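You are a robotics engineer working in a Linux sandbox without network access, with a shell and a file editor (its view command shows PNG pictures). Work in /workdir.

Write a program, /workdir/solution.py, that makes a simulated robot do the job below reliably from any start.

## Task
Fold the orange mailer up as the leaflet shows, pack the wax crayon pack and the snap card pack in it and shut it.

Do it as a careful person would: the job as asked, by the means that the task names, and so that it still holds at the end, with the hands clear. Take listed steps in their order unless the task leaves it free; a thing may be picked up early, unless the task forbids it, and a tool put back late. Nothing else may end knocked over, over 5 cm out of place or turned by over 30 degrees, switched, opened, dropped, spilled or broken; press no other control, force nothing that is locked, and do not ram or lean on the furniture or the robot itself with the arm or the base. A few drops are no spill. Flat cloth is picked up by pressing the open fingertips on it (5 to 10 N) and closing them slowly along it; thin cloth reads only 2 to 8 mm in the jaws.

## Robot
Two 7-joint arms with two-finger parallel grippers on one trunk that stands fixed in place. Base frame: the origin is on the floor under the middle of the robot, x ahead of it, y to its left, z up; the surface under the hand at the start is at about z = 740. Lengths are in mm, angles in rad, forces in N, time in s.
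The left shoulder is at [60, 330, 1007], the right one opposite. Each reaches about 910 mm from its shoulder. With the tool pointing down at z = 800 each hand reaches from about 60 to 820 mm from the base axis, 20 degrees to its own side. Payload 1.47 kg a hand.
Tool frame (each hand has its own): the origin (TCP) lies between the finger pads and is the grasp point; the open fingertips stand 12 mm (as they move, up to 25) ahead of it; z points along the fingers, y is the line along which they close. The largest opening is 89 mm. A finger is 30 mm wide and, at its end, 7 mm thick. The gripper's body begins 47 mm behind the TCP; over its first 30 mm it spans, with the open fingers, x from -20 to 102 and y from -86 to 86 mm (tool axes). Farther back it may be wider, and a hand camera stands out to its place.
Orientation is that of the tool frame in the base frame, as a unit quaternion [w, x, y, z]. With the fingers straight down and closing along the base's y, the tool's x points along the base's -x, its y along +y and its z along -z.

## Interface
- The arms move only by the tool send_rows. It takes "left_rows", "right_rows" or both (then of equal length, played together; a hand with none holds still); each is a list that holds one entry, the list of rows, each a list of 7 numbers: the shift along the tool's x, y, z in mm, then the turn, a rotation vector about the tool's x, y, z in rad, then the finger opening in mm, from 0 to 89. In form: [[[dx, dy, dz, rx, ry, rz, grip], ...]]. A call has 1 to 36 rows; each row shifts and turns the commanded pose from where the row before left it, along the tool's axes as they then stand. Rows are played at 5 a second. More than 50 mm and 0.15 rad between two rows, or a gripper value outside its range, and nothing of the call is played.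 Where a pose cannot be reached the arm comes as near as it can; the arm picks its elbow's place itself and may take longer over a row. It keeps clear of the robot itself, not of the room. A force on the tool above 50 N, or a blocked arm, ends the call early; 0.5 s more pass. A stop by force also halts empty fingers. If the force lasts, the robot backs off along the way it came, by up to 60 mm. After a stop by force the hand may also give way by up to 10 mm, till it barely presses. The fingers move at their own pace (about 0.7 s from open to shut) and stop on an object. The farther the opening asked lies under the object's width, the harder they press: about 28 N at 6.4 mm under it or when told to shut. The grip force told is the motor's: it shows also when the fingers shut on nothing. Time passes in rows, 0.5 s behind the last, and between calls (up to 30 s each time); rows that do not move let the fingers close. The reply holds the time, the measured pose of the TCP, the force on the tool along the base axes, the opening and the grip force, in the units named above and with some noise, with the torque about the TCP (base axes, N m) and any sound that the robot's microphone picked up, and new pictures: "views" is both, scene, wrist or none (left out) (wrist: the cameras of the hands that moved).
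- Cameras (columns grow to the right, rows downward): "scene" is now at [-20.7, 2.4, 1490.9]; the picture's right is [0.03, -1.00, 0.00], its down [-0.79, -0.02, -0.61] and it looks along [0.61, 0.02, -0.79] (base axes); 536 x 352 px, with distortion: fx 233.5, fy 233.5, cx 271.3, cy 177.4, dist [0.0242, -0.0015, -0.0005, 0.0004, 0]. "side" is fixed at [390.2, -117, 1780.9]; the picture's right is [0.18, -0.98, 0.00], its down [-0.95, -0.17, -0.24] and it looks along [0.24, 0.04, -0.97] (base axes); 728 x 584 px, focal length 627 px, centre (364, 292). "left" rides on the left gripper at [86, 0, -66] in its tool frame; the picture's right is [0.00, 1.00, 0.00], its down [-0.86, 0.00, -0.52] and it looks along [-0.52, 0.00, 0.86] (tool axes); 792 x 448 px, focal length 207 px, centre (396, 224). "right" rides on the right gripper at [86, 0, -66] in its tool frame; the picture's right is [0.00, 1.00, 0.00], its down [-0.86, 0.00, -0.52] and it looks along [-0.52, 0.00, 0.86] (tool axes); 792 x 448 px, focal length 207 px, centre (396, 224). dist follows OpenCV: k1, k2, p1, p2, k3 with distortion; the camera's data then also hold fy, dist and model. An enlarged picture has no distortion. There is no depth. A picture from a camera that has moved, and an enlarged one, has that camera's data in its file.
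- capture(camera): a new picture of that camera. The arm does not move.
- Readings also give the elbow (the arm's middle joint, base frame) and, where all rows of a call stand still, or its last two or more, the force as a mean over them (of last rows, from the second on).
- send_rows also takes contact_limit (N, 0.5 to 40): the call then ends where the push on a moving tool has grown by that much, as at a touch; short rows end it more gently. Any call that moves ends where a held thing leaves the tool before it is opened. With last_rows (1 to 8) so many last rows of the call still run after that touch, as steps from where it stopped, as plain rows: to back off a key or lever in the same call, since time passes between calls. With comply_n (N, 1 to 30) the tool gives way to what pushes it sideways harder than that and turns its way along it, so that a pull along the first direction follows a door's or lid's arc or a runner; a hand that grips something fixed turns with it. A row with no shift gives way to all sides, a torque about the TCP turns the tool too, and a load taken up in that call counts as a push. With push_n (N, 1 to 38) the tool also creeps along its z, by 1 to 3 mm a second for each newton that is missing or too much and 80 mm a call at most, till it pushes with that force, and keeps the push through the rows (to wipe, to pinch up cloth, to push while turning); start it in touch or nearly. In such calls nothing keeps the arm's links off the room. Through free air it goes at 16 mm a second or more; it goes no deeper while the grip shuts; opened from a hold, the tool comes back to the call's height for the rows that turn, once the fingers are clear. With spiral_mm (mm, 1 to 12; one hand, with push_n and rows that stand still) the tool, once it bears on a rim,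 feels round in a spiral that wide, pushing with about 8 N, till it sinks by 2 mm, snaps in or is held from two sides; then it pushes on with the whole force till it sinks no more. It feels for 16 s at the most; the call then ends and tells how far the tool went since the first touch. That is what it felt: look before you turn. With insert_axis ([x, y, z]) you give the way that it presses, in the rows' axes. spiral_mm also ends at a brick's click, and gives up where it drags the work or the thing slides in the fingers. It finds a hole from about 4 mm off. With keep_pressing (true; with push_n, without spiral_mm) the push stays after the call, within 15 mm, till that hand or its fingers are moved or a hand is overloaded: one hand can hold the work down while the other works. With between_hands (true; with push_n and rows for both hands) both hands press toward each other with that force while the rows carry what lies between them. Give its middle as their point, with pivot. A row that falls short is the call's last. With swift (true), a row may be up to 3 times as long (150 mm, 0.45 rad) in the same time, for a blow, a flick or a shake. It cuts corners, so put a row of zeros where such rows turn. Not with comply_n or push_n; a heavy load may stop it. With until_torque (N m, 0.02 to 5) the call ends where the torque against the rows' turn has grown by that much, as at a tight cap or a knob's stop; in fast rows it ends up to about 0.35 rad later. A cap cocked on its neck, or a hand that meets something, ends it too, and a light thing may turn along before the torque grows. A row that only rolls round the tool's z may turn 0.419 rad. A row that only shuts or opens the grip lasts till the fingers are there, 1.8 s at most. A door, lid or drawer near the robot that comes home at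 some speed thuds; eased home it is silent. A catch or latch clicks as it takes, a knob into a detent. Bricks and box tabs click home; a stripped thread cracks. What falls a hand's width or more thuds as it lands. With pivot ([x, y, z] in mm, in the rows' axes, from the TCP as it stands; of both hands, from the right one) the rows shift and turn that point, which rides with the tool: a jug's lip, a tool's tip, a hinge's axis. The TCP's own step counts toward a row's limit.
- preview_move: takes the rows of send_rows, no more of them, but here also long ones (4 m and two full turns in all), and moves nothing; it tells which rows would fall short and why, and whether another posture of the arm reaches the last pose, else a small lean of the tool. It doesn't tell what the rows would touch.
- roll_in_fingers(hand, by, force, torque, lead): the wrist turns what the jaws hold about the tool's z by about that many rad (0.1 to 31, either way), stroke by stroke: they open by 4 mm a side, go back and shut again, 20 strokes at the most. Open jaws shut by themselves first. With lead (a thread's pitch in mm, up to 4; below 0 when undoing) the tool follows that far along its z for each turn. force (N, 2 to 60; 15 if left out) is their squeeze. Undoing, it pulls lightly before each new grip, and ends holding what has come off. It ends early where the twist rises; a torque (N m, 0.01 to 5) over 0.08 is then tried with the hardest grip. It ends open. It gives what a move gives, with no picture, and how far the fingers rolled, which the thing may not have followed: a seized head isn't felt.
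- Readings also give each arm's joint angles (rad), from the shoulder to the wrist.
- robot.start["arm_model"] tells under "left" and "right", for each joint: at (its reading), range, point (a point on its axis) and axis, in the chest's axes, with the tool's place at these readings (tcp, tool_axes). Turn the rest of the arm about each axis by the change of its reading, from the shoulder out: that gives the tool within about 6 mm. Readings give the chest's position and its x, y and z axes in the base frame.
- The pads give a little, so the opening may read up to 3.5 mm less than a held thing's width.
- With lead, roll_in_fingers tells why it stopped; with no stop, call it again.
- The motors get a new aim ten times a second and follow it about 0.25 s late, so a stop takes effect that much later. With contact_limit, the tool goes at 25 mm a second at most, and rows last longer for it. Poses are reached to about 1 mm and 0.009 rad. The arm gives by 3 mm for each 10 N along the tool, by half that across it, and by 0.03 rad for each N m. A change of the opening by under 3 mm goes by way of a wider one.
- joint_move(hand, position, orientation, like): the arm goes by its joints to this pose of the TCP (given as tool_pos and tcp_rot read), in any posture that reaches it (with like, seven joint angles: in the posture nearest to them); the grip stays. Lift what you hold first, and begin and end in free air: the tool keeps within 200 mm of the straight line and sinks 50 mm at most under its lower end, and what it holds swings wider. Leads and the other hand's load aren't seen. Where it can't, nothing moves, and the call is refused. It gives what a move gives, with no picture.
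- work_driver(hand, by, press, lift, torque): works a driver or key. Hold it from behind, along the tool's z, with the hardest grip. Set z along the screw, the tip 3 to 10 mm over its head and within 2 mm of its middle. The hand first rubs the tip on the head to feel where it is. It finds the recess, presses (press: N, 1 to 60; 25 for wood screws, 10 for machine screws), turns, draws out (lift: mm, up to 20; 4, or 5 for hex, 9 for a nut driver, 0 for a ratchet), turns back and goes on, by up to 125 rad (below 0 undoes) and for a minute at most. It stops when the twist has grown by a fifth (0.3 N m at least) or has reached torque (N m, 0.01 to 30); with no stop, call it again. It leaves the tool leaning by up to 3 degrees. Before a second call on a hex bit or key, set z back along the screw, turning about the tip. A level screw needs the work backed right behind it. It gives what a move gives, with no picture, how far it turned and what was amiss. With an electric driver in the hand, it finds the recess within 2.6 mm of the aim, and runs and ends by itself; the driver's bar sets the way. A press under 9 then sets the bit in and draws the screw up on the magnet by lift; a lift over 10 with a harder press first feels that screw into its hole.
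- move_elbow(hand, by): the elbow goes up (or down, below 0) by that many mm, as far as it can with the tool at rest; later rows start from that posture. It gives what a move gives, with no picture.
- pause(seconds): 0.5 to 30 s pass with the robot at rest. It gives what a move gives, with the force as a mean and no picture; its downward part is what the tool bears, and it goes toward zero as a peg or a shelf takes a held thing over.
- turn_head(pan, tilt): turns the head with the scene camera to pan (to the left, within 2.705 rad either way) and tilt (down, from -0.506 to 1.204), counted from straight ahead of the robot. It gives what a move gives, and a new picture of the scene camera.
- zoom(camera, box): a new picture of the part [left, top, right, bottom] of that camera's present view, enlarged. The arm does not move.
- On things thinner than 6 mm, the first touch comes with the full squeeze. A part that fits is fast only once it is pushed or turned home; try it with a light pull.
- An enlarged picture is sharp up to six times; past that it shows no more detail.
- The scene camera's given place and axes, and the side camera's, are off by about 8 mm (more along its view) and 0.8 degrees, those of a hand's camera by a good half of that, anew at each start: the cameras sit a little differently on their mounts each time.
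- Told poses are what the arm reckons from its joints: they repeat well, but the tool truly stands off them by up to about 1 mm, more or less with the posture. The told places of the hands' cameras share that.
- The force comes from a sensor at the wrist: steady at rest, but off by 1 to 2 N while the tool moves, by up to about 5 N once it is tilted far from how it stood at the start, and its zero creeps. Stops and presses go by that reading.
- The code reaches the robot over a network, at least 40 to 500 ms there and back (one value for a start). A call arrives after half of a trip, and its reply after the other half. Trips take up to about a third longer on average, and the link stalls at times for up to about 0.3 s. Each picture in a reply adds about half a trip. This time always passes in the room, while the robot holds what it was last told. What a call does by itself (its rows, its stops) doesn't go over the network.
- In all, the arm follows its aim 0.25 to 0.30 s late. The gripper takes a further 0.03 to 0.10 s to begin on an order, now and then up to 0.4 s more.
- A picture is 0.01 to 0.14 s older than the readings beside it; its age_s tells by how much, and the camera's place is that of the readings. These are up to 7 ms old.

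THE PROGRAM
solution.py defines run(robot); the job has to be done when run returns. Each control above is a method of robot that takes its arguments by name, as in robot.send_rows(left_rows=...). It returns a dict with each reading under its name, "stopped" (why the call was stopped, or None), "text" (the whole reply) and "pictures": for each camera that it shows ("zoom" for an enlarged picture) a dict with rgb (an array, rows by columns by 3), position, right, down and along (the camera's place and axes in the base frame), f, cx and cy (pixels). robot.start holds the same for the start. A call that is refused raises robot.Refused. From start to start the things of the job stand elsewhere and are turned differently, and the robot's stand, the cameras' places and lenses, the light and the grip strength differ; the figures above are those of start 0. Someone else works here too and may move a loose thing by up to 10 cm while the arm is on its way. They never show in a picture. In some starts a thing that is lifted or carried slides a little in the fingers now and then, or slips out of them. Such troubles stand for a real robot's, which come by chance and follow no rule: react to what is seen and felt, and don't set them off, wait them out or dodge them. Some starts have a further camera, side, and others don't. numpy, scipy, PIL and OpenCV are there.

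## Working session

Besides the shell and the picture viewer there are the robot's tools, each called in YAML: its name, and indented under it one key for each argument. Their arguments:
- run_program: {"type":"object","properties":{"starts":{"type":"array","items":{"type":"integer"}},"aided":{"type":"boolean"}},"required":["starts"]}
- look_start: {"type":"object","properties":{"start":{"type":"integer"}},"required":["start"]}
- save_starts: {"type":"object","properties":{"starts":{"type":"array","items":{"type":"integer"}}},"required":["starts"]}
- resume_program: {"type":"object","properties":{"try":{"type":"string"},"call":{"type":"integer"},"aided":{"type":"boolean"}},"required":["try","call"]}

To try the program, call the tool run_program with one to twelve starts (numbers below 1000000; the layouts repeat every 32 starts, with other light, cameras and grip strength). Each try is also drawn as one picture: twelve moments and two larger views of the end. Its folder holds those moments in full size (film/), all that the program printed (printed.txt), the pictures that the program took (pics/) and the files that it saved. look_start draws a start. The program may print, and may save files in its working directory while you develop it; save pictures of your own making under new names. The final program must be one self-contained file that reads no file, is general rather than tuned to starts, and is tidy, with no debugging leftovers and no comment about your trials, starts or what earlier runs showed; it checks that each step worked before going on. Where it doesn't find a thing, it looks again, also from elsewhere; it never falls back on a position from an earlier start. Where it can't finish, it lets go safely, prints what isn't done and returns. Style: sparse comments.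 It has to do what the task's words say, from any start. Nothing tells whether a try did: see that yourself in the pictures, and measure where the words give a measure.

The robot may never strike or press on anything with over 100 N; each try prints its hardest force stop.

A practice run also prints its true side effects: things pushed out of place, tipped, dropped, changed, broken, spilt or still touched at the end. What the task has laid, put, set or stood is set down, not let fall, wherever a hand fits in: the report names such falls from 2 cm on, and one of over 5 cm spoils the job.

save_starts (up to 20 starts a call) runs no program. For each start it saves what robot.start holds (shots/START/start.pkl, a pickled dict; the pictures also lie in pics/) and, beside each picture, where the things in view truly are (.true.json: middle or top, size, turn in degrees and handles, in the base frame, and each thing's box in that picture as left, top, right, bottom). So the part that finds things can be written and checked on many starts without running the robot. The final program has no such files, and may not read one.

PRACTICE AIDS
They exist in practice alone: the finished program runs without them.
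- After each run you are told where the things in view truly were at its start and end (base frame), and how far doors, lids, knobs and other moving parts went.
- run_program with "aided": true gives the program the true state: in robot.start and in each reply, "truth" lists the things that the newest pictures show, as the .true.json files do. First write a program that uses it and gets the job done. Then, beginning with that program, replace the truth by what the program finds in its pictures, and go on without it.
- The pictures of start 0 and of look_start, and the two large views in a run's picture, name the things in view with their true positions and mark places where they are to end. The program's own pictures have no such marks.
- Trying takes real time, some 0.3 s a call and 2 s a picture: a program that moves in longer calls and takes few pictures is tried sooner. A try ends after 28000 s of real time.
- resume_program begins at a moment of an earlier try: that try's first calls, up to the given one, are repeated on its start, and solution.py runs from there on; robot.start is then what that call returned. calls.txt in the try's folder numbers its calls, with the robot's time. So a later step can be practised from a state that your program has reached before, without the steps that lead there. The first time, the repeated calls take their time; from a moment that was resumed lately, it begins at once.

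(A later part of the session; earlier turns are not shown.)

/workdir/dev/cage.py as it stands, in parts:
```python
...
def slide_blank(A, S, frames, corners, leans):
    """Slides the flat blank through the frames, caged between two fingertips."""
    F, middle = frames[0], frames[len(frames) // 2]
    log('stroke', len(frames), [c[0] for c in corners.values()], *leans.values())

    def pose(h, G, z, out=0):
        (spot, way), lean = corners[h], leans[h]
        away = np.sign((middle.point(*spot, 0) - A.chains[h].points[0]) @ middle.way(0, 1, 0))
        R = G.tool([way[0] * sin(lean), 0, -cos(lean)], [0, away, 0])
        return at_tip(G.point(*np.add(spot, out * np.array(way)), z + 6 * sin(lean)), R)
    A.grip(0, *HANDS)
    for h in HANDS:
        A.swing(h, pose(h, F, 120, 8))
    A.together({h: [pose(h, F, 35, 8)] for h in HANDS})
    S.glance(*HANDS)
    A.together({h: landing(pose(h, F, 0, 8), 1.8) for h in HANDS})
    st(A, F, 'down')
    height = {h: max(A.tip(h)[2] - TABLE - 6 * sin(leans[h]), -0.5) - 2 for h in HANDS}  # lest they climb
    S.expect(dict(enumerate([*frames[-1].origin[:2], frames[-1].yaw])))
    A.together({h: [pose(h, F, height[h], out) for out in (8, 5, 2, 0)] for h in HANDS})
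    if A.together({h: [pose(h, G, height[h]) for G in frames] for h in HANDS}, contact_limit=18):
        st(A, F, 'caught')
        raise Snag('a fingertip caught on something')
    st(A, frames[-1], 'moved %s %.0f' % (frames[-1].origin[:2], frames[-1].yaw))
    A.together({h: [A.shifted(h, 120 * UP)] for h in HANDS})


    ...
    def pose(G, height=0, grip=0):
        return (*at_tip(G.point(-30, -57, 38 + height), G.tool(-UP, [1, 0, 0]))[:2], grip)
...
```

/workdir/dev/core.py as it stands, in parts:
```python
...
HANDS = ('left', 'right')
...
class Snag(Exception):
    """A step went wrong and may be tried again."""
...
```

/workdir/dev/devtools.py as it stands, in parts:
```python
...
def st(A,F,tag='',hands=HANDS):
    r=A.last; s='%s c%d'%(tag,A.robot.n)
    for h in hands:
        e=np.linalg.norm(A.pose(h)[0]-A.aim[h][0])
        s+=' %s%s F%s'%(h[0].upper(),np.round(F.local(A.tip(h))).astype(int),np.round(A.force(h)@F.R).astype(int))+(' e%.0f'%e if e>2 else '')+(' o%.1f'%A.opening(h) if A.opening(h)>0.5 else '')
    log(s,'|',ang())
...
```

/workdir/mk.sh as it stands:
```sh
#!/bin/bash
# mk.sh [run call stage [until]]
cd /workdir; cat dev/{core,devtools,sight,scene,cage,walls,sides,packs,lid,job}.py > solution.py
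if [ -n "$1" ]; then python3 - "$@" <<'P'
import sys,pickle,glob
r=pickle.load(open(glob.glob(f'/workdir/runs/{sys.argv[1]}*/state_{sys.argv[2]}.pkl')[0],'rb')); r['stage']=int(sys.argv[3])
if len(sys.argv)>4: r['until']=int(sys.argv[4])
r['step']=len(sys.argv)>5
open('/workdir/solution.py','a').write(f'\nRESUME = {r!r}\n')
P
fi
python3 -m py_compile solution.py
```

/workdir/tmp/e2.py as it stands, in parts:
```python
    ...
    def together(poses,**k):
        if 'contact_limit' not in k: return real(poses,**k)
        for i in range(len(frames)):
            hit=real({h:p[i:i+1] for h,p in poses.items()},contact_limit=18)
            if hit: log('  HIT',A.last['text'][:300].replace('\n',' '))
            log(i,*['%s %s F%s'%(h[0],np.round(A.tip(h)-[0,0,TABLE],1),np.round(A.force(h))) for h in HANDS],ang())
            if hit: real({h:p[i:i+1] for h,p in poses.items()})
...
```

```bash
cd /workdir && cat dev/walls.py dev/sides.py dev/lid.py
```

```text
def wall_tool(F, s, e):
    """Tool axes that point at the front (s = -1) or back (1) wall from outside, e degrees downward."""
    return F.tool([0, -s * cos(e), -sin(e)], [1, 0, 0])


def on_wall(F, s, u, a, r, out):
    """The point r up a wall that is folded by a degrees, and out from its middle plane."""
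    return F.point(u, s * (57 + r * cos(a) + out * sin(a)), 1.3 + r * sin(a) - out * cos(a))


def under_edge(F, s, u, a, length, depth=20):
    R, below = wall_tool(F, s, 45), F.way(0, s * sin(45), -cos(45))
    return at_tip(on_wall(F, s, u, a, length, 1.3) + depth * R[:, 2] + (7 + 0.3 * depth) * below, R)


def on_face(F, s, u, a, e, r=40):
    return at_tip(on_wall(F, s, u, a, r, 1.3 + 6 * abs(cos(a - e))), wall_tool(F, s, e))


def get_under(pose, out):
    return [(pose[0] + out + height * UP, *pose[1:]) for height in (90, 45, 30, 20, 10, 0)] + [pose]


def hold_down(A, S, hand, pose, newtons):
    A.go(hand, raised(pose, 70))
    S.glance(hand)
    A.press(hand, pose, newtons)
    st(A, S.frame(), 'hold', [hand])
    if A.force(hand)[2] < 10 or abs(A.tip(hand)[2] - TABLE - 5) > 8:
        raise Snag("the finger doesn't bear on the mailer's floor")


def crease_wall(A, F, hand, s, u, e, depth):
    """Presses a wall far over and keeps it there, so that it springs back to about upright."""
    aim = depth + 4
    for _ in range(5):
        A.go(hand, on_face(F, s, u, aim, e))
        A.wait(1.5)
        _, v, z = F.local(A.tip(hand))
        reached = np.degrees(np.arctan2(z - 1.3, s * v - 57)) + 1.9 + 8.6 * abs(cos(150 - e))
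        st(A, F, 'aim %.0f reached %.0f' % (aim, reached), [hand])
        aim = min(aim + np.clip(depth - reached, -6, 8), 186)
    A.go(hand, *[on_face(F, s, u, a, np.interp(a, (90, 135), (min(e, 45), e))) for a in steps(160, 72, 11)],
         at_tip(F.point(u, s * 125, 40), wall_tool(F, s, min(e, 45))))


def wall_hands(S):
    """The mailer's frame with u away from the robot, and the hands at its front and back."""
    F = S.frame().facing([1, 0, 0])
    back = 'left' if F.way(0, 1, 0)[1] > 0 else 'right'
    return F, other(back), back


def fold_front(A, S):
    F, front, back = wall_hands(S)
    R, slant = wall_tool(F, 1, 45), wall_tool(F, -1, 45)
    lane = lane_at(F, (0, -119, 0), (1, 0, 0), S.edge - BRINK)
    if S.angle('front') < 22:
        lift = [*get_under(under_edge(F, -1, lane, -3, 62), F.way(0, -32, 0)),
                *[under_edge(F, -1, lane, a, 62) for a in (*steps(-3, 62, 8), 48, 35)],
                at_tip(F.point(lane, -132, 13), slant)]
    else:
        lift = [at_tip(F.point(-32, -150, z), slant) for z in (80, 13)]
    A.grip(0, *HANDS)
    A.swing(back, at_tip(F.point(-40, 100, 110), R))
    A.swing(front, raised(lift[0], 40))
    hold_down(A, S, back, at_tip(F.point(-40, 22, 6.7), R), 22)
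    S.expect({'front': 89, ('front ear', 1): -25, ('front ear', -1): -25})
    A.go(front, *lift, at_tip(F.point(-32, -132, 13), slant))
    st(A, F, 'lifted', [front])
    A.go(front, *[under_edge(F, -1, -32, a, 62, 13) for a in steps(17, 60, 6)],
         *[on_face(F, -1, -32, a, np.interp(a, (90, 135), (45, 55))) for a in steps(60, 135, 9)])
    crease_wall(A, F, front, -1, -32, 55, 152.5)
    A.together({front: [A.shifted(front, F.way(0, -40, 120))],
                back: [A.shifted(back, 10 * UP), A.shifted(back, F.way(0, 110, 110))]})


def fold_back(A, S):
    F, front, back = wall_hands(S)
    R, low = F.tool(-UP, [0, -1, 0]), wall_tool(F, 1, 30)
    lane = min(lane_at(F, (0, 215, 0), (1, 0, 0), S.edge - BRINK), -106)
    length = 166 + 0.35 * (lane + 97)
    if S.angle('back') < 22:
        lift = [*get_under(under_edge(F, 1, lane, -2, length), F.way(0, 32, 0)),
                *[under_edge(F, 1, lane, a, length) for a in steps(-2, 60, 7)],
                *[on_face(F, 1, lane, a, 45, length - 22) for a in (*steps(60, 99, 9), 99, 99, *steps(99, 45, 12))],
                *[at_tip(F.point(u, 215, z), low) for u, z in ((lane, 70), (lane, 27), (-20, 27))]]
    else:
        lift = [at_tip(F.point(-20, 320, z), low) for z in (90, 28)]
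    A.together({back: [A.shifted(back, grip=0)], front: [A.shifted(front, grip=89)]})
    A.swing(back, raised(lift[0], 50))
    A.swing(front, at_tip(F.point(-20, -25, 130), R))
    hold_down(A, S, front, at_tip(F.point(-20, -25, CARD), R, 89), 24)
    stepwise(A, F, back)
    S.expect({'back': 88, 'lid': -50, ('back ear', 1): -40, ('back ear', -1): -40})
    A.go(back, *lift, at_tip(F.point(-20, 165, 28), low))
    st(A, F, 'lifted', [back])
    stepwise()
    A.go(back, on_face(F, 1, -20, 70, 30), step=15)
    A.go(back, *[on_face(F, 1, -20, a, np.interp(a, (70, 135), (30, 36))) for a in steps(70, 135, 9)])
    crease_wall(A, F, back, 1, -20, 36, 162.5)
    A.go(back, at_tip(F.point(-20, 215, 35), low), at_tip(F.point(-20, 270, 90), low))
    A.go(front, A.shifted(front, 10 * UP), A.shifted(front, 170 * UP))


def side_tool(F, e):
    """Tool axes that point at the side wall at +u from outside, e degrees downward."""
    return F.tool([-cos(e), 0, -sin(e)], [0, 1, 0])


def side_frame(S, hand):
    return S.frame().facing([0, side_of(hand), 0])


def hold_floor(A, S, F, hand):
    spot = at_tip(F.point(-35, 0, 6.4), F.tool([sin(15), 0, -cos(15)], [-1, 0, 0]))
    A.swing(hand, raised(spot, 130))
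    hold_down(A, S, hand, spot, 22)


def leave_side(A, F, hand):
    holder = other(hand)
    A.together({hand: [A.shifted(hand, F.way(10, 0, 30)), A.shifted(hand, F.way(60, 0, 110))],
                holder: [A.shifted(holder, F.way(by)) for by in ((0, 0, 12), (-20, 0, 130), (-150, 0, 150))]})


def on_ear(F, t, a):
    """The finger against the front (t = -1) or back (1) ear when that is folded by a degrees."""
    d = np.interp(a, (0, 90), (36, 48)) if a <= 90 else np.interp(a, (90, 150), (18, 36))
    u, v = 93.7 + d * cos(a) + 1.3 * sin(a), 57 - d * sin(a) + 1.3 * cos(a)
    v += 15 + 16 * min(0, sin(a)) if a <= 90 else -15
    return at_tip(F.point(u, t * v, 22), side_tool(F, 35))


def fold_ears(A, S, hand):
    F = side_frame(S, hand)
    R = side_tool(F, 35)
    A.grip(0, *HANDS)
    hold_floor(A, S, F, other(hand))
    A.swing(hand, at_tip(F.point(200, -120, 120), R))
    for t, ear in ((-1, 'front ear'), (1, 'back ear')):
        if S.angle(ear, F.mirror) > 55:
            continue
        S.expect({(ear, F.mirror): 90, ear.split()[0]: 83})
        A.go(hand, *[at_tip(F.point(u, t * v, 22), R) for u, v in ((185, 120), (150, 120), (115, 120), (115, 100), (118, 86))],
             *[on_ear(F, t, a) for a in steps(-12, 90, 12)])
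        A.go(hand, *[on_ear(F, t, a) for a in steps(90, 162, 12)])
        st(A, F, 'e160', [hand])
        A.wait(3)
        A.go(hand, *[on_ear(F, t, a) for a in steps(162, 90, 24)], at_tip(F.point(170, t * 24, 24), R))
    leave_side(A, F, hand)


def under_side(F, v, a):
    R = side_tool(F, 45)
    rim = F.point(93 + 133 * cos(a) + 1.3 * sin(a), v, 1.3 + 133 * sin(a) - 1.3 * cos(a))
    return at_tip(rim + 20 * R[:, 2] - 13 * F.way(-sin(45), 0, cos(45)), R)


def by_finger(F, finger, u, z, e, grip, v=-15):
    """The pose that puts the gripping side of the inner (1) or outer (-1) fingertip at this point."""
    return at_tip(F.point(u, v, z) - finger * grip / 2 * F.way(-sin(e), 0, cos(e)), side_tool(F, e), grip)


def nudge_back_wall(A, F, hand):
    """Sweeps the lid forward from behind, which brings the back wall upright."""
    def spots(*points):
        return [at_tip(F.point(p), side_tool(F, 35)) for p in points]
    A.go(hand, *spots((175, 120, 130), (175, 260, 100), (55, 260, 100), (55, 215, 100)))
    A.go(hand, *spots((55, 175, 105), (55, 112, 145), (55, 112, 145), (55, 175, 105), (55, 215, 100)), step=12)
    st(A, F, 'nudged', [hand])
    A.go(hand, *spots((55, 260, 100), (175, 260, 100), (230, 60, 110)))


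def astride(F, *rows):
    return [by_finger(F, -1, *row) for row in rows]


def seat_tabs(A, F, hand):
    """Pinches the inner wall against the outer one and pushes it down. Tells whether its tabs clicked."""
    clicks = A.clicks
    A.go(hand, *astride(F, (96, 22, 90, 30), (95, 18, 90, 30), (94, 15, 90, 30)))
    st(A, F, 'g30', [hand])
    A.go(hand, *astride(F, *[(93.5, 15, 90, grip) for grip in (26, 22, 18, 14, 10, 6, 0)], (90.5, 15, 90, 0)))
    st(A, F, 'g0', [hand])
    for depth in (7, 3, 3, 3, 2, 2, 2):
        if A.clicks > clicks or A.opening(hand) > 12.5 or np.linalg.norm(A.force(hand)) > 39:
            break
        A.shift(hand, [*0.15 * A.force(hand)[:2], -depth], step=4)
        st(A, F, 'down', [hand])
    A.go(hand, *astride(F, (91.5, 15, 90, 0)))
    return A.clicks > clicks


def roll_side(A, S, hand):
    """Raises an outer side wall, rolls the inner one over the ears and presses its tabs into the floor."""
    F = side_frame(S, hand)
    lane = lane_at(F, (226, 0, 0), (0, 1, 0), S.edge - BRINK)
    A.grip(0, *HANDS)
    hold_floor(A, S, F, other(hand))
    A.swing(hand, at_tip(F.point(240, -20, 130), side_tool(F, 45)))
    if S.angle('outer', -F.mirror) < 45:
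        nudge_back_wall(A, F, hand)
    S.expect({'front': 89, 'back': 88, **{(part, F.mirror): 90 for part in ('outer', 'top', 'inner')}})
    A.go(hand, *get_under(under_side(F, lane, -3), F.way(32, 0, 0)),
         *[under_side(F, lane, a) for a in steps(-3, 58, 7)],
         *[by_finger(F, 1, 93 + 115 * cos(a) + 6 * sin(a), 1.3 + 115 * sin(a) - 6 * cos(a), 45, 0,
                     np.interp(a, (58, 88), (lane, -15))) for a in steps(58, 88, 6)],
         *[by_finger(F, 1, u, z, 45, grip) for u, z, grip in ((108, 112, 0), (112, 108, 25), (108, 106, 48))])
    st(A, F, 'open', [hand])
    over = []
    for b in steps(0, 90, 10):
        along, out = np.interp(b, (0, 90), (43, 33)), np.interp(b, (0, 60), (6, 1.5))
        over.append(by_finger(F, 1, 93 - along * sin(b) + out * cos(b), 64.3 + along * cos(b) + out * sin(b),
                              np.interp(b, (0, 90), (45, 62)), 48))
    A.go(hand, *over)
    A.go(hand, *astride(F, (99, 39, 66, 48), (98, 36, 72, 48), (96, 32, 78, 42), (96, 27, 84, 42), (96, 24, 90, 36)))
    for _ in range(3):
        if seat_tabs(A, F, hand):
            break
    A.go(hand, *astride(F, (104.5, 15, 90, 30), (104.5, 90, 90, 30), (88, 90, 90, 0)))
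    A.go(hand, *landing(by_finger(F, -1, 88, 65.5, 90, 0), 8.5)[2:])
    st(A, F, 'top', [hand])
    A.shift(hand, 12 * UP)
    leave_side(A, F, hand)


def on_wing(F, tilt, fold, grip, back=0, lean=15):
    """The pose of a hand that pinches the wing at +u, with the lid tilt degrees past upright."""
    along, inward = F.way(0, -sin(tilt), cos(tilt)), F.way(0, -cos(tilt), -sin(tilt))
    outward = F.way(cos(fold), 0, 0) + inward * sin(fold)
    R = axes(-along * cos(lean) - outward * sin(lean), along * sin(lean) - outward * cos(lean))
    tip = F.point(82, 57, 63.3) + np.interp(lean, (15, 70), (66, 62)) * along
    tip += np.interp(lean, (15, 70), (29, 22)) * outward
    return at_tip(tip - back * R[:, 2], R)[0], R, grip


def behind_box(F, z, v=72):
    """The finger stands behind the back wall, and its knuckle bears on the lid."""
    R = F.tool([-sin(18), sin(10), -cos(18)], [1, 0, 0])
    return at_tip(F.point(-38, v, 63) + (63 - z) * R[:, 2], R)


def flap_point(F, fold, u, d, tilt=49):
    return F.point(u, 57 - 110 * sin(tilt) - d * sin(tilt + fold), 63.3 + 110 * cos(tilt) + d * cos(tilt + fold))


def level_tool(F, a):
    return F.tool([-1, 0, 0], [0, sin(a), -cos(a)])


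def on_flap(F, fold, u, grip=0):
    R = level_tool(F, 49 + fold)
    return at_tip(flap_point(F, fold, u, 40), R)[0], R, grip


def against_flap(F, point):
    return at_tip(point + F.way(0, -18, 10.5), level_tool(F, 100))


def tuck_wings(A, S):
    """Both hands fold the wings and lower the lid until the wings are between the side walls."""
    sides = {h: side_frame(S, h) for h in HANDS}
    tilt, lean = S.angle('back') + S.angle('lid') - 90, np.interp(S.values[0], (500, 560), (70, 80))
    A.grip(44, *HANDS)
    for h in HANDS:
        A.swing(h, on_wing(sides[h], tilt, 0, 44, 80, lean))
    S.glance(*HANDS)
    A.together({h: [on_wing(sides[h], tilt, 0, 44, 0, lean)] for h in HANDS}, step=30)
    A.grip(0, *HANDS)
    st(A, sides['right'], 'pinch')
    if min(map(A.opening, HANDS)) < 1.2:
        raise Snag('the fingers missed a wing')
    S.expect({'lid': 91, 'flap': 88, ('wing', 1): 89, ('wing', -1): 89})
    A.together({h: [on_wing(sides[h], t, 0, 0, 0, lean) for t in steps(tilt, 0, 6)] for h in HANDS})
    for h in HANDS:
        A.grip(16, h)
        A.go(h, *[on_wing(sides[h], 0, 0, 16, 0, a) for a in steps(lean, 15, 8)])
        A.grip(0, h)
    st(A, sides['right'], 'upright')
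    A.together({h: [on_wing(sides[h], 0, w, 0) for w in steps(0, 93, 6)] for h in HANDS})
    st(A, sides['right'], 'folded')
    A.together({h: [on_wing(sides[h], t, np.interp(t, (20, 40), (93, 90)), 0) for t in steps(0, 48, 4)] for h in HANDS})
    st(A, sides['right'], 'lowered')


def tuck_flap(A, S):
    """The left hand keeps the lid down while the right one folds the flap and leads it behind the front wall."""
    L, R = (side_frame(S, h) for h in HANDS)

    def let_go(hand, F, grip):
        A.grip(14, hand)
        A.go(hand, on_wing(F, 48, 90, 14, 45), step=15)
        A.shift(hand, F.way(130, 0, 70), grip)
    let_go('left', L, 0)
    A.swing('left', raised(behind_box(L, 60, 110), 110))
    A.go('left', behind_box(L, 68, 82), behind_box(L, 60, 73), behind_box(L, 56), behind_box(L, 54))
    A.grip(14, 'right')
    A.go('left', behind_box(L, 51), step=3)
    let_go('right', R, 36)
    st(A, R, 'held')
    bent = np.clip(S.angle('flap'), -40, 40)
    A.swing('right', on_flap(R, bent, 170, 36))
    A.go('right', on_flap(R, bent, 60, 36), step=30)
    A.grip(0, 'right')
    st(A, R, 'pinch')
    A.go('right', *[on_flap(R, f, 60) for f in steps(bent, 91, 7)])
    A.wait(3)
    A.go('right', *[on_flap(R, f, 60) for f in steps(91, 51, 7)])
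    A.grip(20, 'right')
    A.go('right', on_flap(R, 51, 100, 20), *[against_flap(R, flap_point(R, 25, u, 30)) for u in (100, 100, 48)], step=25)
    st(A, R, 'over')
    A.go('right', *[against_flap(R, flap_point(R, f, 48, np.interp(f, (50, 80), (38, 43)))) for f in steps(40, 128, 7)])
    st(A, R, 'f128')
    for k in (1, 2, 3):
        A.together({'left': [behind_box(L, 51 - 7.5 * j) for j in (k - 0.5, k)],
                    'right': [against_flap(R, R.point(48, -30 - 4 * j, 91 - 4.5 * j)) for j in (k - 0.5, k)]})
        st(A, R, 'k%d' % k)
    A.go('right', A.shifted('right', R.way(0, -22, 3)), A.shifted('right', R.way(130, -22, 20)), step=20)
    A.go('left', A.shifted('left', L.way(0, 10, 20)), A.shifted('left', L.way(60, 30, 120)), step=15)
    st(A, R, 'free')


def press_lid(A, S):
    F = side_frame(S, 'left')
    top = at_tip(F.point(0, -35, 64.5), F.tool(-UP, [1, 0, 0]))
    A.go('left', raised(top, 110), raised(top, 70))
    A.go('left', raised(top, -3), step=8)
    st(A, F, 'top')
    A.go('left', raised(top, 6), raised(top, 12), raised(top, 110), step=15)
```

```bash
cd /workdir && cat dev/packs.py dev/devtools.py
```

```text
def leaning(way, lean):
    return axes(-UP * cos(lean) + way * sin(lean), way)


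def on_pack(pack, middle, way, lean):
    """The pose of a hand that grasps the pack across its width, with the camera toward this way."""
    return at_tip(middle + (4 + 15 * abs(sin(lean))) * UP, leaning(way, lean), pack.size[1])[:2]


def grasp_of(A, hand, pack, lean):
    x, y, yaw = pack.place
    middle, way = np.array([x, y, TABLE]), np.array([cos(yaw), sin(yaw), 0])
    return on_pack(pack, middle, way * np.sign(way @ (middle - A.chains[hand].points[0])), lean)


def hand_for(pack):
    return 'left' if pack.place[1] > 0 else 'right'


def can_grasp(A, pack, lean):
    chain = A.chains[hand_for(pack)]
    p, R = grasp_of(A, chain.hand, pack, lean)
    spare = 25 * unit((p - chain.points[0]) * (1, 1, 0))
    found = [chain.posture(p + spare + height * UP, R) for height in (0, 110)]
    return all(miss < 2e-3 and joints[5] > 0.25 for joints, miss in found)


def locate(S, pack):
    if pack.find(S.views):
        return
    for x, height in ((S.edge + 150, 300), (S.edge + 300, 330), (S.edge + 40, 330)):
        if pack.find(S.watch(x, height)):
            return
    raise Failure(f"the {pack.name} can't be seen lying on the table")


def pick(A, S, hand, pack, lean):
    """Grasps a pack, looking at it again on the way down until it stays where it is."""
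    width = pack.size[1]
    p, R = grasp_of(A, hand, pack, lean)
    A.grip(width + 24, hand)
    A.swing(hand, (p + 110 * UP, R, 0))
    for height in (110, 30, 30, 30, 30):
        A.go(hand, (p + height * UP, R, width + 24))
        if not pack.find([S.view(hand)]):
            A.shift(hand, 45 * UP + 45 * R[:, 0])
            if not pack.find([S.view(hand)]):
                raise Snag(f'the {pack.name} has gone')
        (before, Q), (p, R) = (p, R), grasp_of(A, hand, pack, lean)
        if R[:, 0] @ Q[:, 0] < 0:
            raise Snag(f'the {pack.name} has been turned')
        if height == 30 and np.linalg.norm(p - before) < 4:
            break
    if A.go(hand, (p + 24 * UP, R, width + 24), (p, R, width + 24), contact_limit=7):
        raise Snag('a finger came down on something')
    A.grip(width - 8, hand)
    st(A, S.frame(), 'grasp', [hand])
    check_held(A, hand, pack)


def check_held(A, hand, pack):
    if not -4.5 < A.opening(hand) - pack.size[1] < 4:
        raise Snag(f"the {pack.name} isn't in the fingers")


def set_down(A, hand, pack, p, R):
    grip = A.aim[hand][2]
    if A.aim[hand][0][2] > p[2] + 20:
        A.go(hand, (p + 16 * UP, R, grip), step=30, carrying=True)
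    check_held(A, hand, pack)
    A.go(hand, (p - 8 * UP, R, grip), contact_limit=3)
    A.grip(pack.size[1] + 7, hand)


def is_aside(S, place, frames, room=66):
    outline, middle = np.vstack(list(CLOUDS.values()))[::5], (*place[:2], TABLE)
    return (abs(place[1]) > (335 if place[0] > S.edge + 120 else 450)
            and all(np.linalg.norm(outline - F.local(middle), axis=1).min() > room for F in frames))


def draw_near(A, S, pack):
    """Drags a pack that lies too far away to be grasped, with a fingertip on its top."""
    hand, top = hand_for(pack), np.array([*pack.place[:2], TABLE + pack.size[2]])
    way = unit((top - A.chains[hand].points[0]) * (1, 1, 0))
    pose = at_tip(top - 12 * way, leaning(way, 62), x=-15)
    A.grip(0, hand)
    A.swing(hand, raised(pose, 70))
    A.press(hand, pose, 7)
    st(A, S.frame(), 'drag', [hand])
    A.shift(hand, -100 * way, step=15)
    A.shift(hand, 90 * UP)


def park(A, S, pack, frames):
    """Moves a pack, just above the table, to a bare place at the side."""
    hand = hand_for(pack)
    spots = [np.array([max(S.edge + 135, 590) + x, side_of(hand) * y, TABLE])
             for y in (410, 380, 450, 490) for x in (0, 60, -40)]
    spot = next((s for s in spots if is_aside(S, s, frames, 76) and S.is_bare(s, pack)), None)
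    lean = next((a for a in (0, -15, 15, 30, 45, 55) if can_grasp(A, pack, a)), None)
    log('park', pack.name, pack.place, spot, lean)
    if lean is None:
        return draw_near(A, S, pack)
    if spot is None:
        raise Failure(f'there is no room for the {pack.name} at the side')
    pick(A, S, hand, pack, lean)
    p, R = on_pack(pack, spot, np.array([1, 0, 0]), lean)
    A.go(hand, A.shifted(hand, 12 * UP), (p + 12 * UP, R, A.aim[hand][2]), step=30, carrying=True)
    set_down(A, hand, pack, p, R)
    A.shift(hand, 110 * UP)


def seat_in_hand(A, S, hand, pack):
    """How far forward and upward of its usual place in the fingers the hand's camera shows the pack."""
    check_held(A, hand, pack)
    view, (p, R) = S.view(hand), A.pose(hand)
    way = unit(R[:, 0] * (1, 1, 0))
    middle, ways = p - on_pack(pack, 0, way, pack.lean)[0], np.array([way, UP])

    def parts(values):
        return [pack.cloud @ axes(UP, way).T @ turn(UP * np.radians(values[2])).T + middle + values[:2] @ ways]
    sighting = Sighting(parts, [view], [pack.mask(view)])
    values = sighting.refine(sighting.search([0, 0, 0], [4, 4, 3]), [8, 8, 5])
    log('  slide', values, '%.3f' % sighting.misfit(values, 1), pack.name in TRUTH and ways @ (TRUTH[pack.name]['centre'] - middle - UP * pack.size[2] / 2))
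    return values[:2]


def stow(A, S, pack, level, way):
    """Lays a pack in the box, coming in low from the side."""
    hand = hand_for(pack)
    F = S.frame().facing([0, -side_of(hand), 0])

    def over(u, z):
        return on_pack(pack, F.point(u, 2, z), F.way(way), pack.lean)

    def carry(*poses):
        A.go(hand, *[(p, R, A.aim[hand][2]) for p, R, *_ in poses], step=30, carrying=True)
    pick(A, S, hand, pack, pack.lean)
    seat = seat_in_hand(A, S, hand, pack)
    carry(A.shifted(hand, 12 * UP), over(-220, 12))
    try:
        S.glance(other(hand))
        if np.linalg.norm(seat_in_hand(A, S, hand, pack) - seat) > 7:
            raise Snag(f'the {pack.name} has slid in the fingers')
        carry(over(-170, 92), over(0, 92))
        p, R = over(0, level)
        p -= (seat_in_hand(A, S, hand, pack) - seat).clip(-15, (15, 0)) @ [F.way(way), UP]
        carry((p + (92 - level) * UP, R))
        set_down(A, hand, pack, p, R)
    except Snag:
        check_held(A, hand, pack)
        if F.local(A.tip(hand))[0] > -170:
            carry(A.shifted(hand, (over(0, 92)[0] - A.aim[hand][0]) * UP), over(-220, 92))
        set_down(A, hand, pack, *over(-220, 0))
        raise
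    st(A, F, 'put', [hand])
    A.go(hand, (*over(0, 90), A.aim[hand][2]))
    A.shift(hand, F.way(-230, 0, 30))


def is_packed(S, pack):
    """Whether all views that show the pack show it low inside the box."""
    spots = [view.on_plane(np.argwhere(pack.mask(view))[:, ::-1], TABLE + 30) for view in S.views]
    middles = [S.frame().local(seen.mean(0))[:2] for seen in spots if len(seen) > 200]
    log('  packed?', pack.name, *middles)
    return bool(middles) and (np.abs(middles) < (75, 48)).all()

# ---- dev tools
import time, re, builtins, pickle, base64, zlib
np.set_printoptions(precision=1, suppress=True, linewidth=200)
_log = open('log.txt', 'w', buffering=1)
TRUTH = {}
RESUME = None
def log(*a): builtins.print(re.sub(r'\[ +', '[', re.sub(' +', ' ', ' '.join(map(str, a)))), file=_log)
SHORT={'front wall':'FW','back wall':'BW','left front ear':'LFE','right front ear':'RFE','left back ear':'LBE','right back ear':'RBE','left outer wall':'LO','right outer wall':'RO','left wall top':'LT','right wall top':'RT','left inner wall':'LI','right inner wall':'RI','left lid wing':'LW','right lid wing':'RW','tuck flap':'TF'}
MINE=['FW','BW','lid','TF','RO','RT','RI','RFE','RBE','RW','LO','LT','LI','LFE','LBE','LW']
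def true_angles(): return {SHORT.get(n[14:],n[14:]):t['now'] for n,t in TRUTH.items() if 'now' in t}
def ang():
    s=''; m=TRUTH.get('orange mailer')
    if m: s+='%d,%d,%d y%d t%d | '%(*m['centre'],m['yaw'],m['tilt'])
    now=true_angles(); s+=' '.join('%s=%.0f'%(n,a) for n,a in sorted(now.items()) if abs(a-ang.told.get(n,0))>2.5)
    ang.told.update({n:a for n,a in now.items() if abs(a-ang.told.get(n,0))>2.5})
    return s
ang.told={}
def st(A,F,tag='',hands=HANDS):
    r=A.last; s='%s c%d'%(tag,A.robot.n)
    for h in hands:
        e=np.linalg.norm(A.pose(h)[0]-A.aim[h][0])
        s+=' %s%s F%s'%(h[0].upper(),np.round(F.local(A.tip(h))).astype(int),np.round(A.force(h)@F.R).astype(int))+(' e%.0f'%e if e>2 else '')+(' o%.1f'%A.opening(h) if A.opening(h)>0.5 else '')
    log(s,'|',ang())
def pack_error(pack,place):
    t=TRUTH.get(pack.name)
    return t and 'err %s z%d t%d'%(np.r_[place[:2]-t['centre'][:2],wrap(2*(place[2]-t['yaw']))/2],t['centre'][2],t['tilt'])
def report(S,values,sighting):
    m=TRUTH.get('orange mailer'); now=true_angles()
    err=m and np.r_[values[:2]-m['centre'][:2],wrap(values[2]-m['yaw'])]
    log('  look',values[:3],'%.3f'%sighting.misfit(values,1),'err',err,' '.join('%s=%.0f(%.0f)'%(n,a,now.get(n,np.nan)) for n,a in zip(MINE,values[3:]) if (abs(a-now[n])>5 if n in now else abs(a)>5)))
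class Spy:
    def __init__(self, robot):
        self.r=robot; self.start=robot.start; self.n=RESUME['n'] if RESUME else 0; self.Refused=robot.Refused
        TRUTH.update({t['name']:t for t in robot.start.get('truth',[])})
    def __getattr__(self, name):
        def call(**k):
            r=getattr(self.r,name)(**k); self.n+=1
            new={t['name']:t for t in r.get('truth',[])}
            for n in ('orange mailer','snap card pack','wax crayon pack'):
                if n in new and n in TRUTH and name!='send_rows' and np.linalg.norm(np.subtract(new[n]['centre'],TRUTH[n]['centre']))>15: log('JUMP',self.n,n,TRUTH[n]['centre'],new[n]['centre'])
            TRUTH.update(new)
            m=re.search(r'[^\n]*out of reach[^\n]*',r.get('text',''))
            if m: log('REACH',self.n,m.group(0)[:260],*[np.round(r[h+'_joint angles'],1) for h in HANDS])
            if r.get('stopped') and 'contact_limit' not in k: log('STOP',self.n,r['stopped'][:160])
            m=re.search(r'heard[^\n;]*',r.get('text',''))
            if m: log('SOUND',self.n,m.group(0)[:160])
            if name=='capture': builtins.print(self.n,k['camera'],ang.told and repr({**true_angles(),'pose':TRUTH['orange mailer']['centre']+[TRUTH['orange mailer']['yaw']]}),file=open('captures.txt','a'))
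            return r
        return call
def mark(job,tag):
    A,S=job.A,job.S
    log('MARK',tag,'call',A.robot.n,'t=%.0f'%A.last['t'],ang())
    pickle.dump(dict(n=A.robot.n,grips={h:float(A.aim[h][2]) for h in HANDS},mounts={h:m.tolist() for h,m in S.mounts.items()},values=S.values.tolist(),edge=float(S.edge),
        packs=[None if p.place is None else p.place.tolist() for p in (job.cards,job.crayons)]),open('state_%d.pkl'%A.robot.n,'wb'))
def resume(job,stages):
    if not RESUME: return stages
    A,S,r=job.A,job.S,RESUME
    A.last={**A.last,**A.robot.pause(seconds=0.5)}
    for h in HANDS: A.aim[h]=(*A.pose(h),r['grips'][h]); S.mounts[h][:]=r['mounts'][h]
    S.values,S.edge=np.array(r['values']),r['edge']
    for p,place in zip((job.cards,job.crayons),r['packs']): p.place=None if place is None else np.array(place[:3])
    S.views=[S.view(h) for h in HANDS]
    return stages[r['stage']:r.get('until',99)]

_go = Arms.go
def stepwise(A=None, F=None, hand=None):
    def go(self, h, *poses, **k):
        for p in poses:
            _go(self, h, p, **k); st(A, F, 's', HANDS if hand is None else [hand])
    Arms.go = go if A and RESUME and RESUME.get('step') else _go
```

```bash
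cd /workdir && ls -t tmp/e*.py | head -2 && cat $(ls -t tmp/e*.py | head -1) && cat runs/052_*/log.txt | cut -c1-200 | tail -40
```

```text
tmp/e2.py
tmp/e3.py
def experiment(job,A,S):
    S.survey()
    side = 1 if abs(wrap(S.values[2])) < 90 else -1
    goal=Frame([max(S.edge+79,394),-40*side,TABLE],-90+78*side)
    frames,corners,leans=plan_stroke(A,S,goal)
    real=A.together
    def together(poses,**k):
        if 'contact_limit' not in k: return real(poses,**k)
        for i in range(len(frames)):
            hit=real({h:p[i:i+1] for h,p in poses.items()},contact_limit=18)
            if hit: log('  HIT',A.last['text'][:300].replace('\n',' '))
            log(i,*['%s %s F%s'%(h[0],np.round(A.tip(h)-[0,0,TABLE],1),np.round(A.force(h))) for h in HANDS],ang())
            if hit: real({h:p[i:i+1] for h,p in poses.items()})
    A.together=together
    slide_blank(A,S,frames,corners,leans)
 blank [579.1 -13.4 297.9] 0.000 [-1.9 0.3 1. -0.2 -0. -0. ] [1.6 -0.5 0.3 0.4 0.2 0.1]
 blank [581.1 -12.9 297.8] 0.000 [-1. 3. 2.4 -0.1 -0.1 0.1] [3.8 1. 0.8 0.4 -0.1 0.2]
edge 411.0
stroke 26 [(-149.5, 74.5), (149.5, -74.5)] 0 0
 glance [0.4 0.5 0.2] 0.002
down c17 L[-158 82 1] F[-1 -2 4] e3 R[157 -82 0] F[0 0 2] | 580,-13,741 y-62 t0 | 
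0 l [577.8 154.7 0.4] F[0. 2. 4.] r [585.4 -180.8 -0.4] F[-1. -2. 5.] 580,-13,741 y-62 t0 | 
1 l [567. 152. 0.4] F[2. 1. 4.] r [574.9 -181.4 -0.4] F[2. 0. 3.] 573,-13,742 y-62 t0 | 
2 l [555.7 151.1 0.4] F[2. 1. 4.] r [563.4 -183.2 -0.5] F[2. -1. 4.] 562,-14,742 y-62 t0 | 
3 l [544.3 149.3 0.4] F[2. 2. 5.] r [551.7 -184.9 -0.4] F[3. 0. 4.] 551,-16,742 y-62 t0 | 
4 l [533.3 147.7 0.5] F[3. 2. 5.] r [540.5 -186.5 -0.3] F[3. -1. 4.] 539,-18,742 y-62 t0 | 
 HIT t: 37.5 left_tool_pos: [524.7, 145.3, 764.8] left_tcp_rot: [-0.001, 0.967, 0.254, 0.0] left_contact_force: [-3.5, 1.0, 6.3] left_ft_torque: [0.09, -0.02, 0.04] left_opening: 0.0 left_grasp_force:
5 l [524.7 145.3 0.4] F[-4. 1. 6.] r [543.9 -186.6 -0.3] F[1. -0. 4.] 535,-20,742 y-60 t0 | 
6 l [519.7 143.2 0.6] F[4. 2. 8.] r [559. -187.9 -0.4] F[-7. 1. 12.] 539,-21,742 y-57 t0 | 
7 l [510. 139.5 0.4] F[2. 2. 6.] r [569.5 -188.6 -0.4] F[-7. 0. 12.] 540,-24,742 y-54 t0 | 
8 l [502.1 135.7 0.3] F[1. 3. 9.] r [581. -188.8 -0.4] F[-8. -1. 12.] 542,-26,742 y-50 t0 | 
9 l [493.4 131.1 0.7] F[2. 2. 7.] r [592.3 -188.4 -0.6] F[-7. -1. 12.] 544,-29,742 y-47 t0 | 
10 l [486.7 126.6 0.4] F[2. 3. 8.] r [603.3 -187.4 -0.3] F[-7. -1. 12.] 546,-31,742 y-44 t0 | 
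11 l [479.7 121.1 0.4] F[3. 3. 7.] r [614.3 -185.4 -0.3] F[-7. -1. 12.] 548,-32,742 y-40 t0 | 
12 l [472. 115.2 0.2] F[2. 4. 8.] r [625. -183.1 -0.4] F[-7. -2. 12.] 550,-34,742 y-37 t0 | 
 HIT t: 48.7 left_tool_pos: [467.8, 111.1, 764.8] left_tcp_rot: [0.0, 0.883, 0.47, 0.0] left_contact_force: [-1.9, -1.1, 3.3] left_ft_torque: [0.02, -0.06, -0.01] left_opening: 0.0 left_grasp_force: 1
13 l [467.8 111.1 0.4] F[-2. -1. 3.] r [630.8 -181.4 -0.3] F[1. 0. 2.] 551,-35,742 y-35 t0 | 
14 l [459.2 104.6 0.3] F[2. 3. 6.] r [645.7 -174.2 -0.5] F[-6. -2. 9.] 554,-35,742 y-30 t0 | 
15 l [453.5 97.7 0.4] F[1. 4. 6.] r [656. -169.4 -0.5] F[-5. -2. 9.] 556,-36,742 y-27 t0 | 
 HIT t: 53.5 left_tool_pos: [448.5, 90.5, 764.7] left_tcp_rot: [0.001, 0.833, 0.553, 0.002] left_contact_force: [-0.7, -1.5, 4.2] left_ft_torque: [-0.14, 0.05, 0.03] left_opening: 0.0 left_grasp_force
16 l [448.6 90.5 0.3] F[-1. -2. 4.] r [663.9 -164.5 -0.4] F[1. 0. 4.] 557,-37,742 y-24 t0 | 
 HIT t: 55.9 left_tool_pos: [445.0, 86.1, 764.7] left_tcp_rot: [0.001, 0.824, 0.566, 0.001] left_contact_force: [-1.8, -1.1, 3.2] left_ft_torque: [-0.02, -0.09, 0.0] left_opening: 0.0 left_grasp_force
17 l [445.1 86.1 0.3] F[-2. -1. 3.] r [670.3 -160.6 -0.5] F[0. 0. 2.] 559,-37,742 y-22 t0 | 
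18 l [438.5 73.8 0.4] F[1. 4. 6.] r [684.2 -153.4 -0.3] F[-3. -2. 5.] 562,-40,742 y-17 t0 | 
19 l [434.2 65.4 0.3] F[1. 4. 7.] r [693.1 -145.2 -0.4] F[-3. -2. 5.] 565,-40,741 y-13 t0 | 
20 l [423.4 64.5 0.5] F[3. 1. 5.] r [683.1 -144.9 -0.2] F[2. -0. 3.] 554,-40,742 y-13 t0 | 
21 l [411.6 64.9 0.5] F[3. 1. 5.] r [670.9 -144.9 -0.2] F[2. 0. 4.] 542,-40,742 y-13 t0 | 
22 l [398.8 64.7 -0.9] F[-1. -0. 0.] r [657.9 -145.3 -0.5] F[3. 0. 5.] 529,-40,742 y-13 t0 | 
23 l [386.8 64.7 -0.9] F[-0. -0. -0.] r [646.2 -145.5 -0.4] F[3. 0. 5.] 518,-40,742 y-13 t0 | 
24 l [374.3 65.1 -1.2] F[-1. -0. -0.] r [634. -145.1 -0.4] F[2. -0. 5.] 506,-40,742 y-13 t0 | 
25 l [362.5 65.1 -1.2] F[0. 0. -0.] r [621.9 -145.3 -0.4] F[3. -0. 5.] 494,-40,742 y-13 t0 | 
moved [490. -40.] -12 c48 L[-147 76 -1] F[0 0 0] e3 R[151 -76 0] F[3 0 5] e3 | 494,-40,742 y-13 t0 | 
```

```bash
cd /workdir && python3 - <<'P'
import re
s=open('dev/cage.py').read()
old=s[s.index("    if A.together({h: [pose(h, G, height[h]) for G in frames] for h in HANDS}, contact_limit=18):"):s.index("    st(A, frames[-1], 'moved")]
new='''    for _ in range(5):
        if not A.together({h: [pose(h, G, height[h]) for G in frames] for h in HANDS}, contact_limit=26):
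            break
        st(A, F, 'caught')
        gaps = [sum(np.linalg.norm(pose(h, G, height[h])[0] - A.aim[h][0]) for h in HANDS) for G in frames]
        frames = frames[np.argmin(gaps):]
    else:
        raise Snag('a fingertip keeps catching on something')
'''
s=s.replace(old,new)
open('dev/cage.py','w').write(s)
P
./mk.sh && sed -n 60,95p dev/cage.py
```

```text
    """Slides the flat blank through the frames, caged between two fingertips."""
    F, middle = frames[0], frames[len(frames) // 2]
    log('stroke', len(frames), [c[0] for c in corners.values()], *leans.values())

    def pose(h, G, z, out=0):
        (spot, way), lean = corners[h], leans[h]
        away = np.sign((middle.point(*spot, 0) - A.chains[h].points[0]) @ middle.way(0, 1, 0))
        R = G.tool([way[0] * sin(lean), 0, -cos(lean)], [0, away, 0])
        return at_tip(G.point(*np.add(spot, out * np.array(way)), z + 6 * sin(lean)), R)
    A.grip(0, *HANDS)
    for h in HANDS:
        A.swing(h, pose(h, F, 120, 8))
    A.together({h: [pose(h, F, 35, 8)] for h in HANDS})
    S.glance(*HANDS)
    A.together({h: landing(pose(h, F, 0, 8), 1.8) for h in HANDS})
    st(A, F, 'down')
    height = {h: max(A.tip(h)[2] - TABLE - 6 * sin(leans[h]), -0.5) - 2 for h in HANDS}  # lest they climb
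    S.expect(dict(enumerate([*frames[-1].origin[:2], frames[-1].yaw])))
    A.together({h: [pose(h, F, height[h], out) for out in (8, 5, 2, 0)] for h in HANDS})
    for _ in range(5):
        if not A.together({h: [pose(h, G, height[h]) for G in frames] for h in HANDS}, contact_limit=26):
            break
        st(A, F, 'caught')
        gaps = [sum(np.linalg.norm(pose(h, G, height[h])[0] - A.aim[h][0]) for h in HANDS) for G in frames]
        frames = frames[np.argmin(gaps):]
    else:
        raise Snag('a fingertip keeps catching on something')
    st(A, frames[-1], 'moved %s %.0f' % (frames[-1].origin[:2], frames[-1].yaw))
    A.together({h: [A.shifted(h, 120 * UP)] for h in HANDS})


def slide_by_wall(A, S, goal):
    """Slides the mailer to the goal by its front wall."""
    F = S.frame()
    hand = 'left' if F.way(0, 1, 0)[1] + goal.way(0, 1, 0)[1] < -0.3 else 'right'
    F = F.facing([1, side_of(hand), 0])
```

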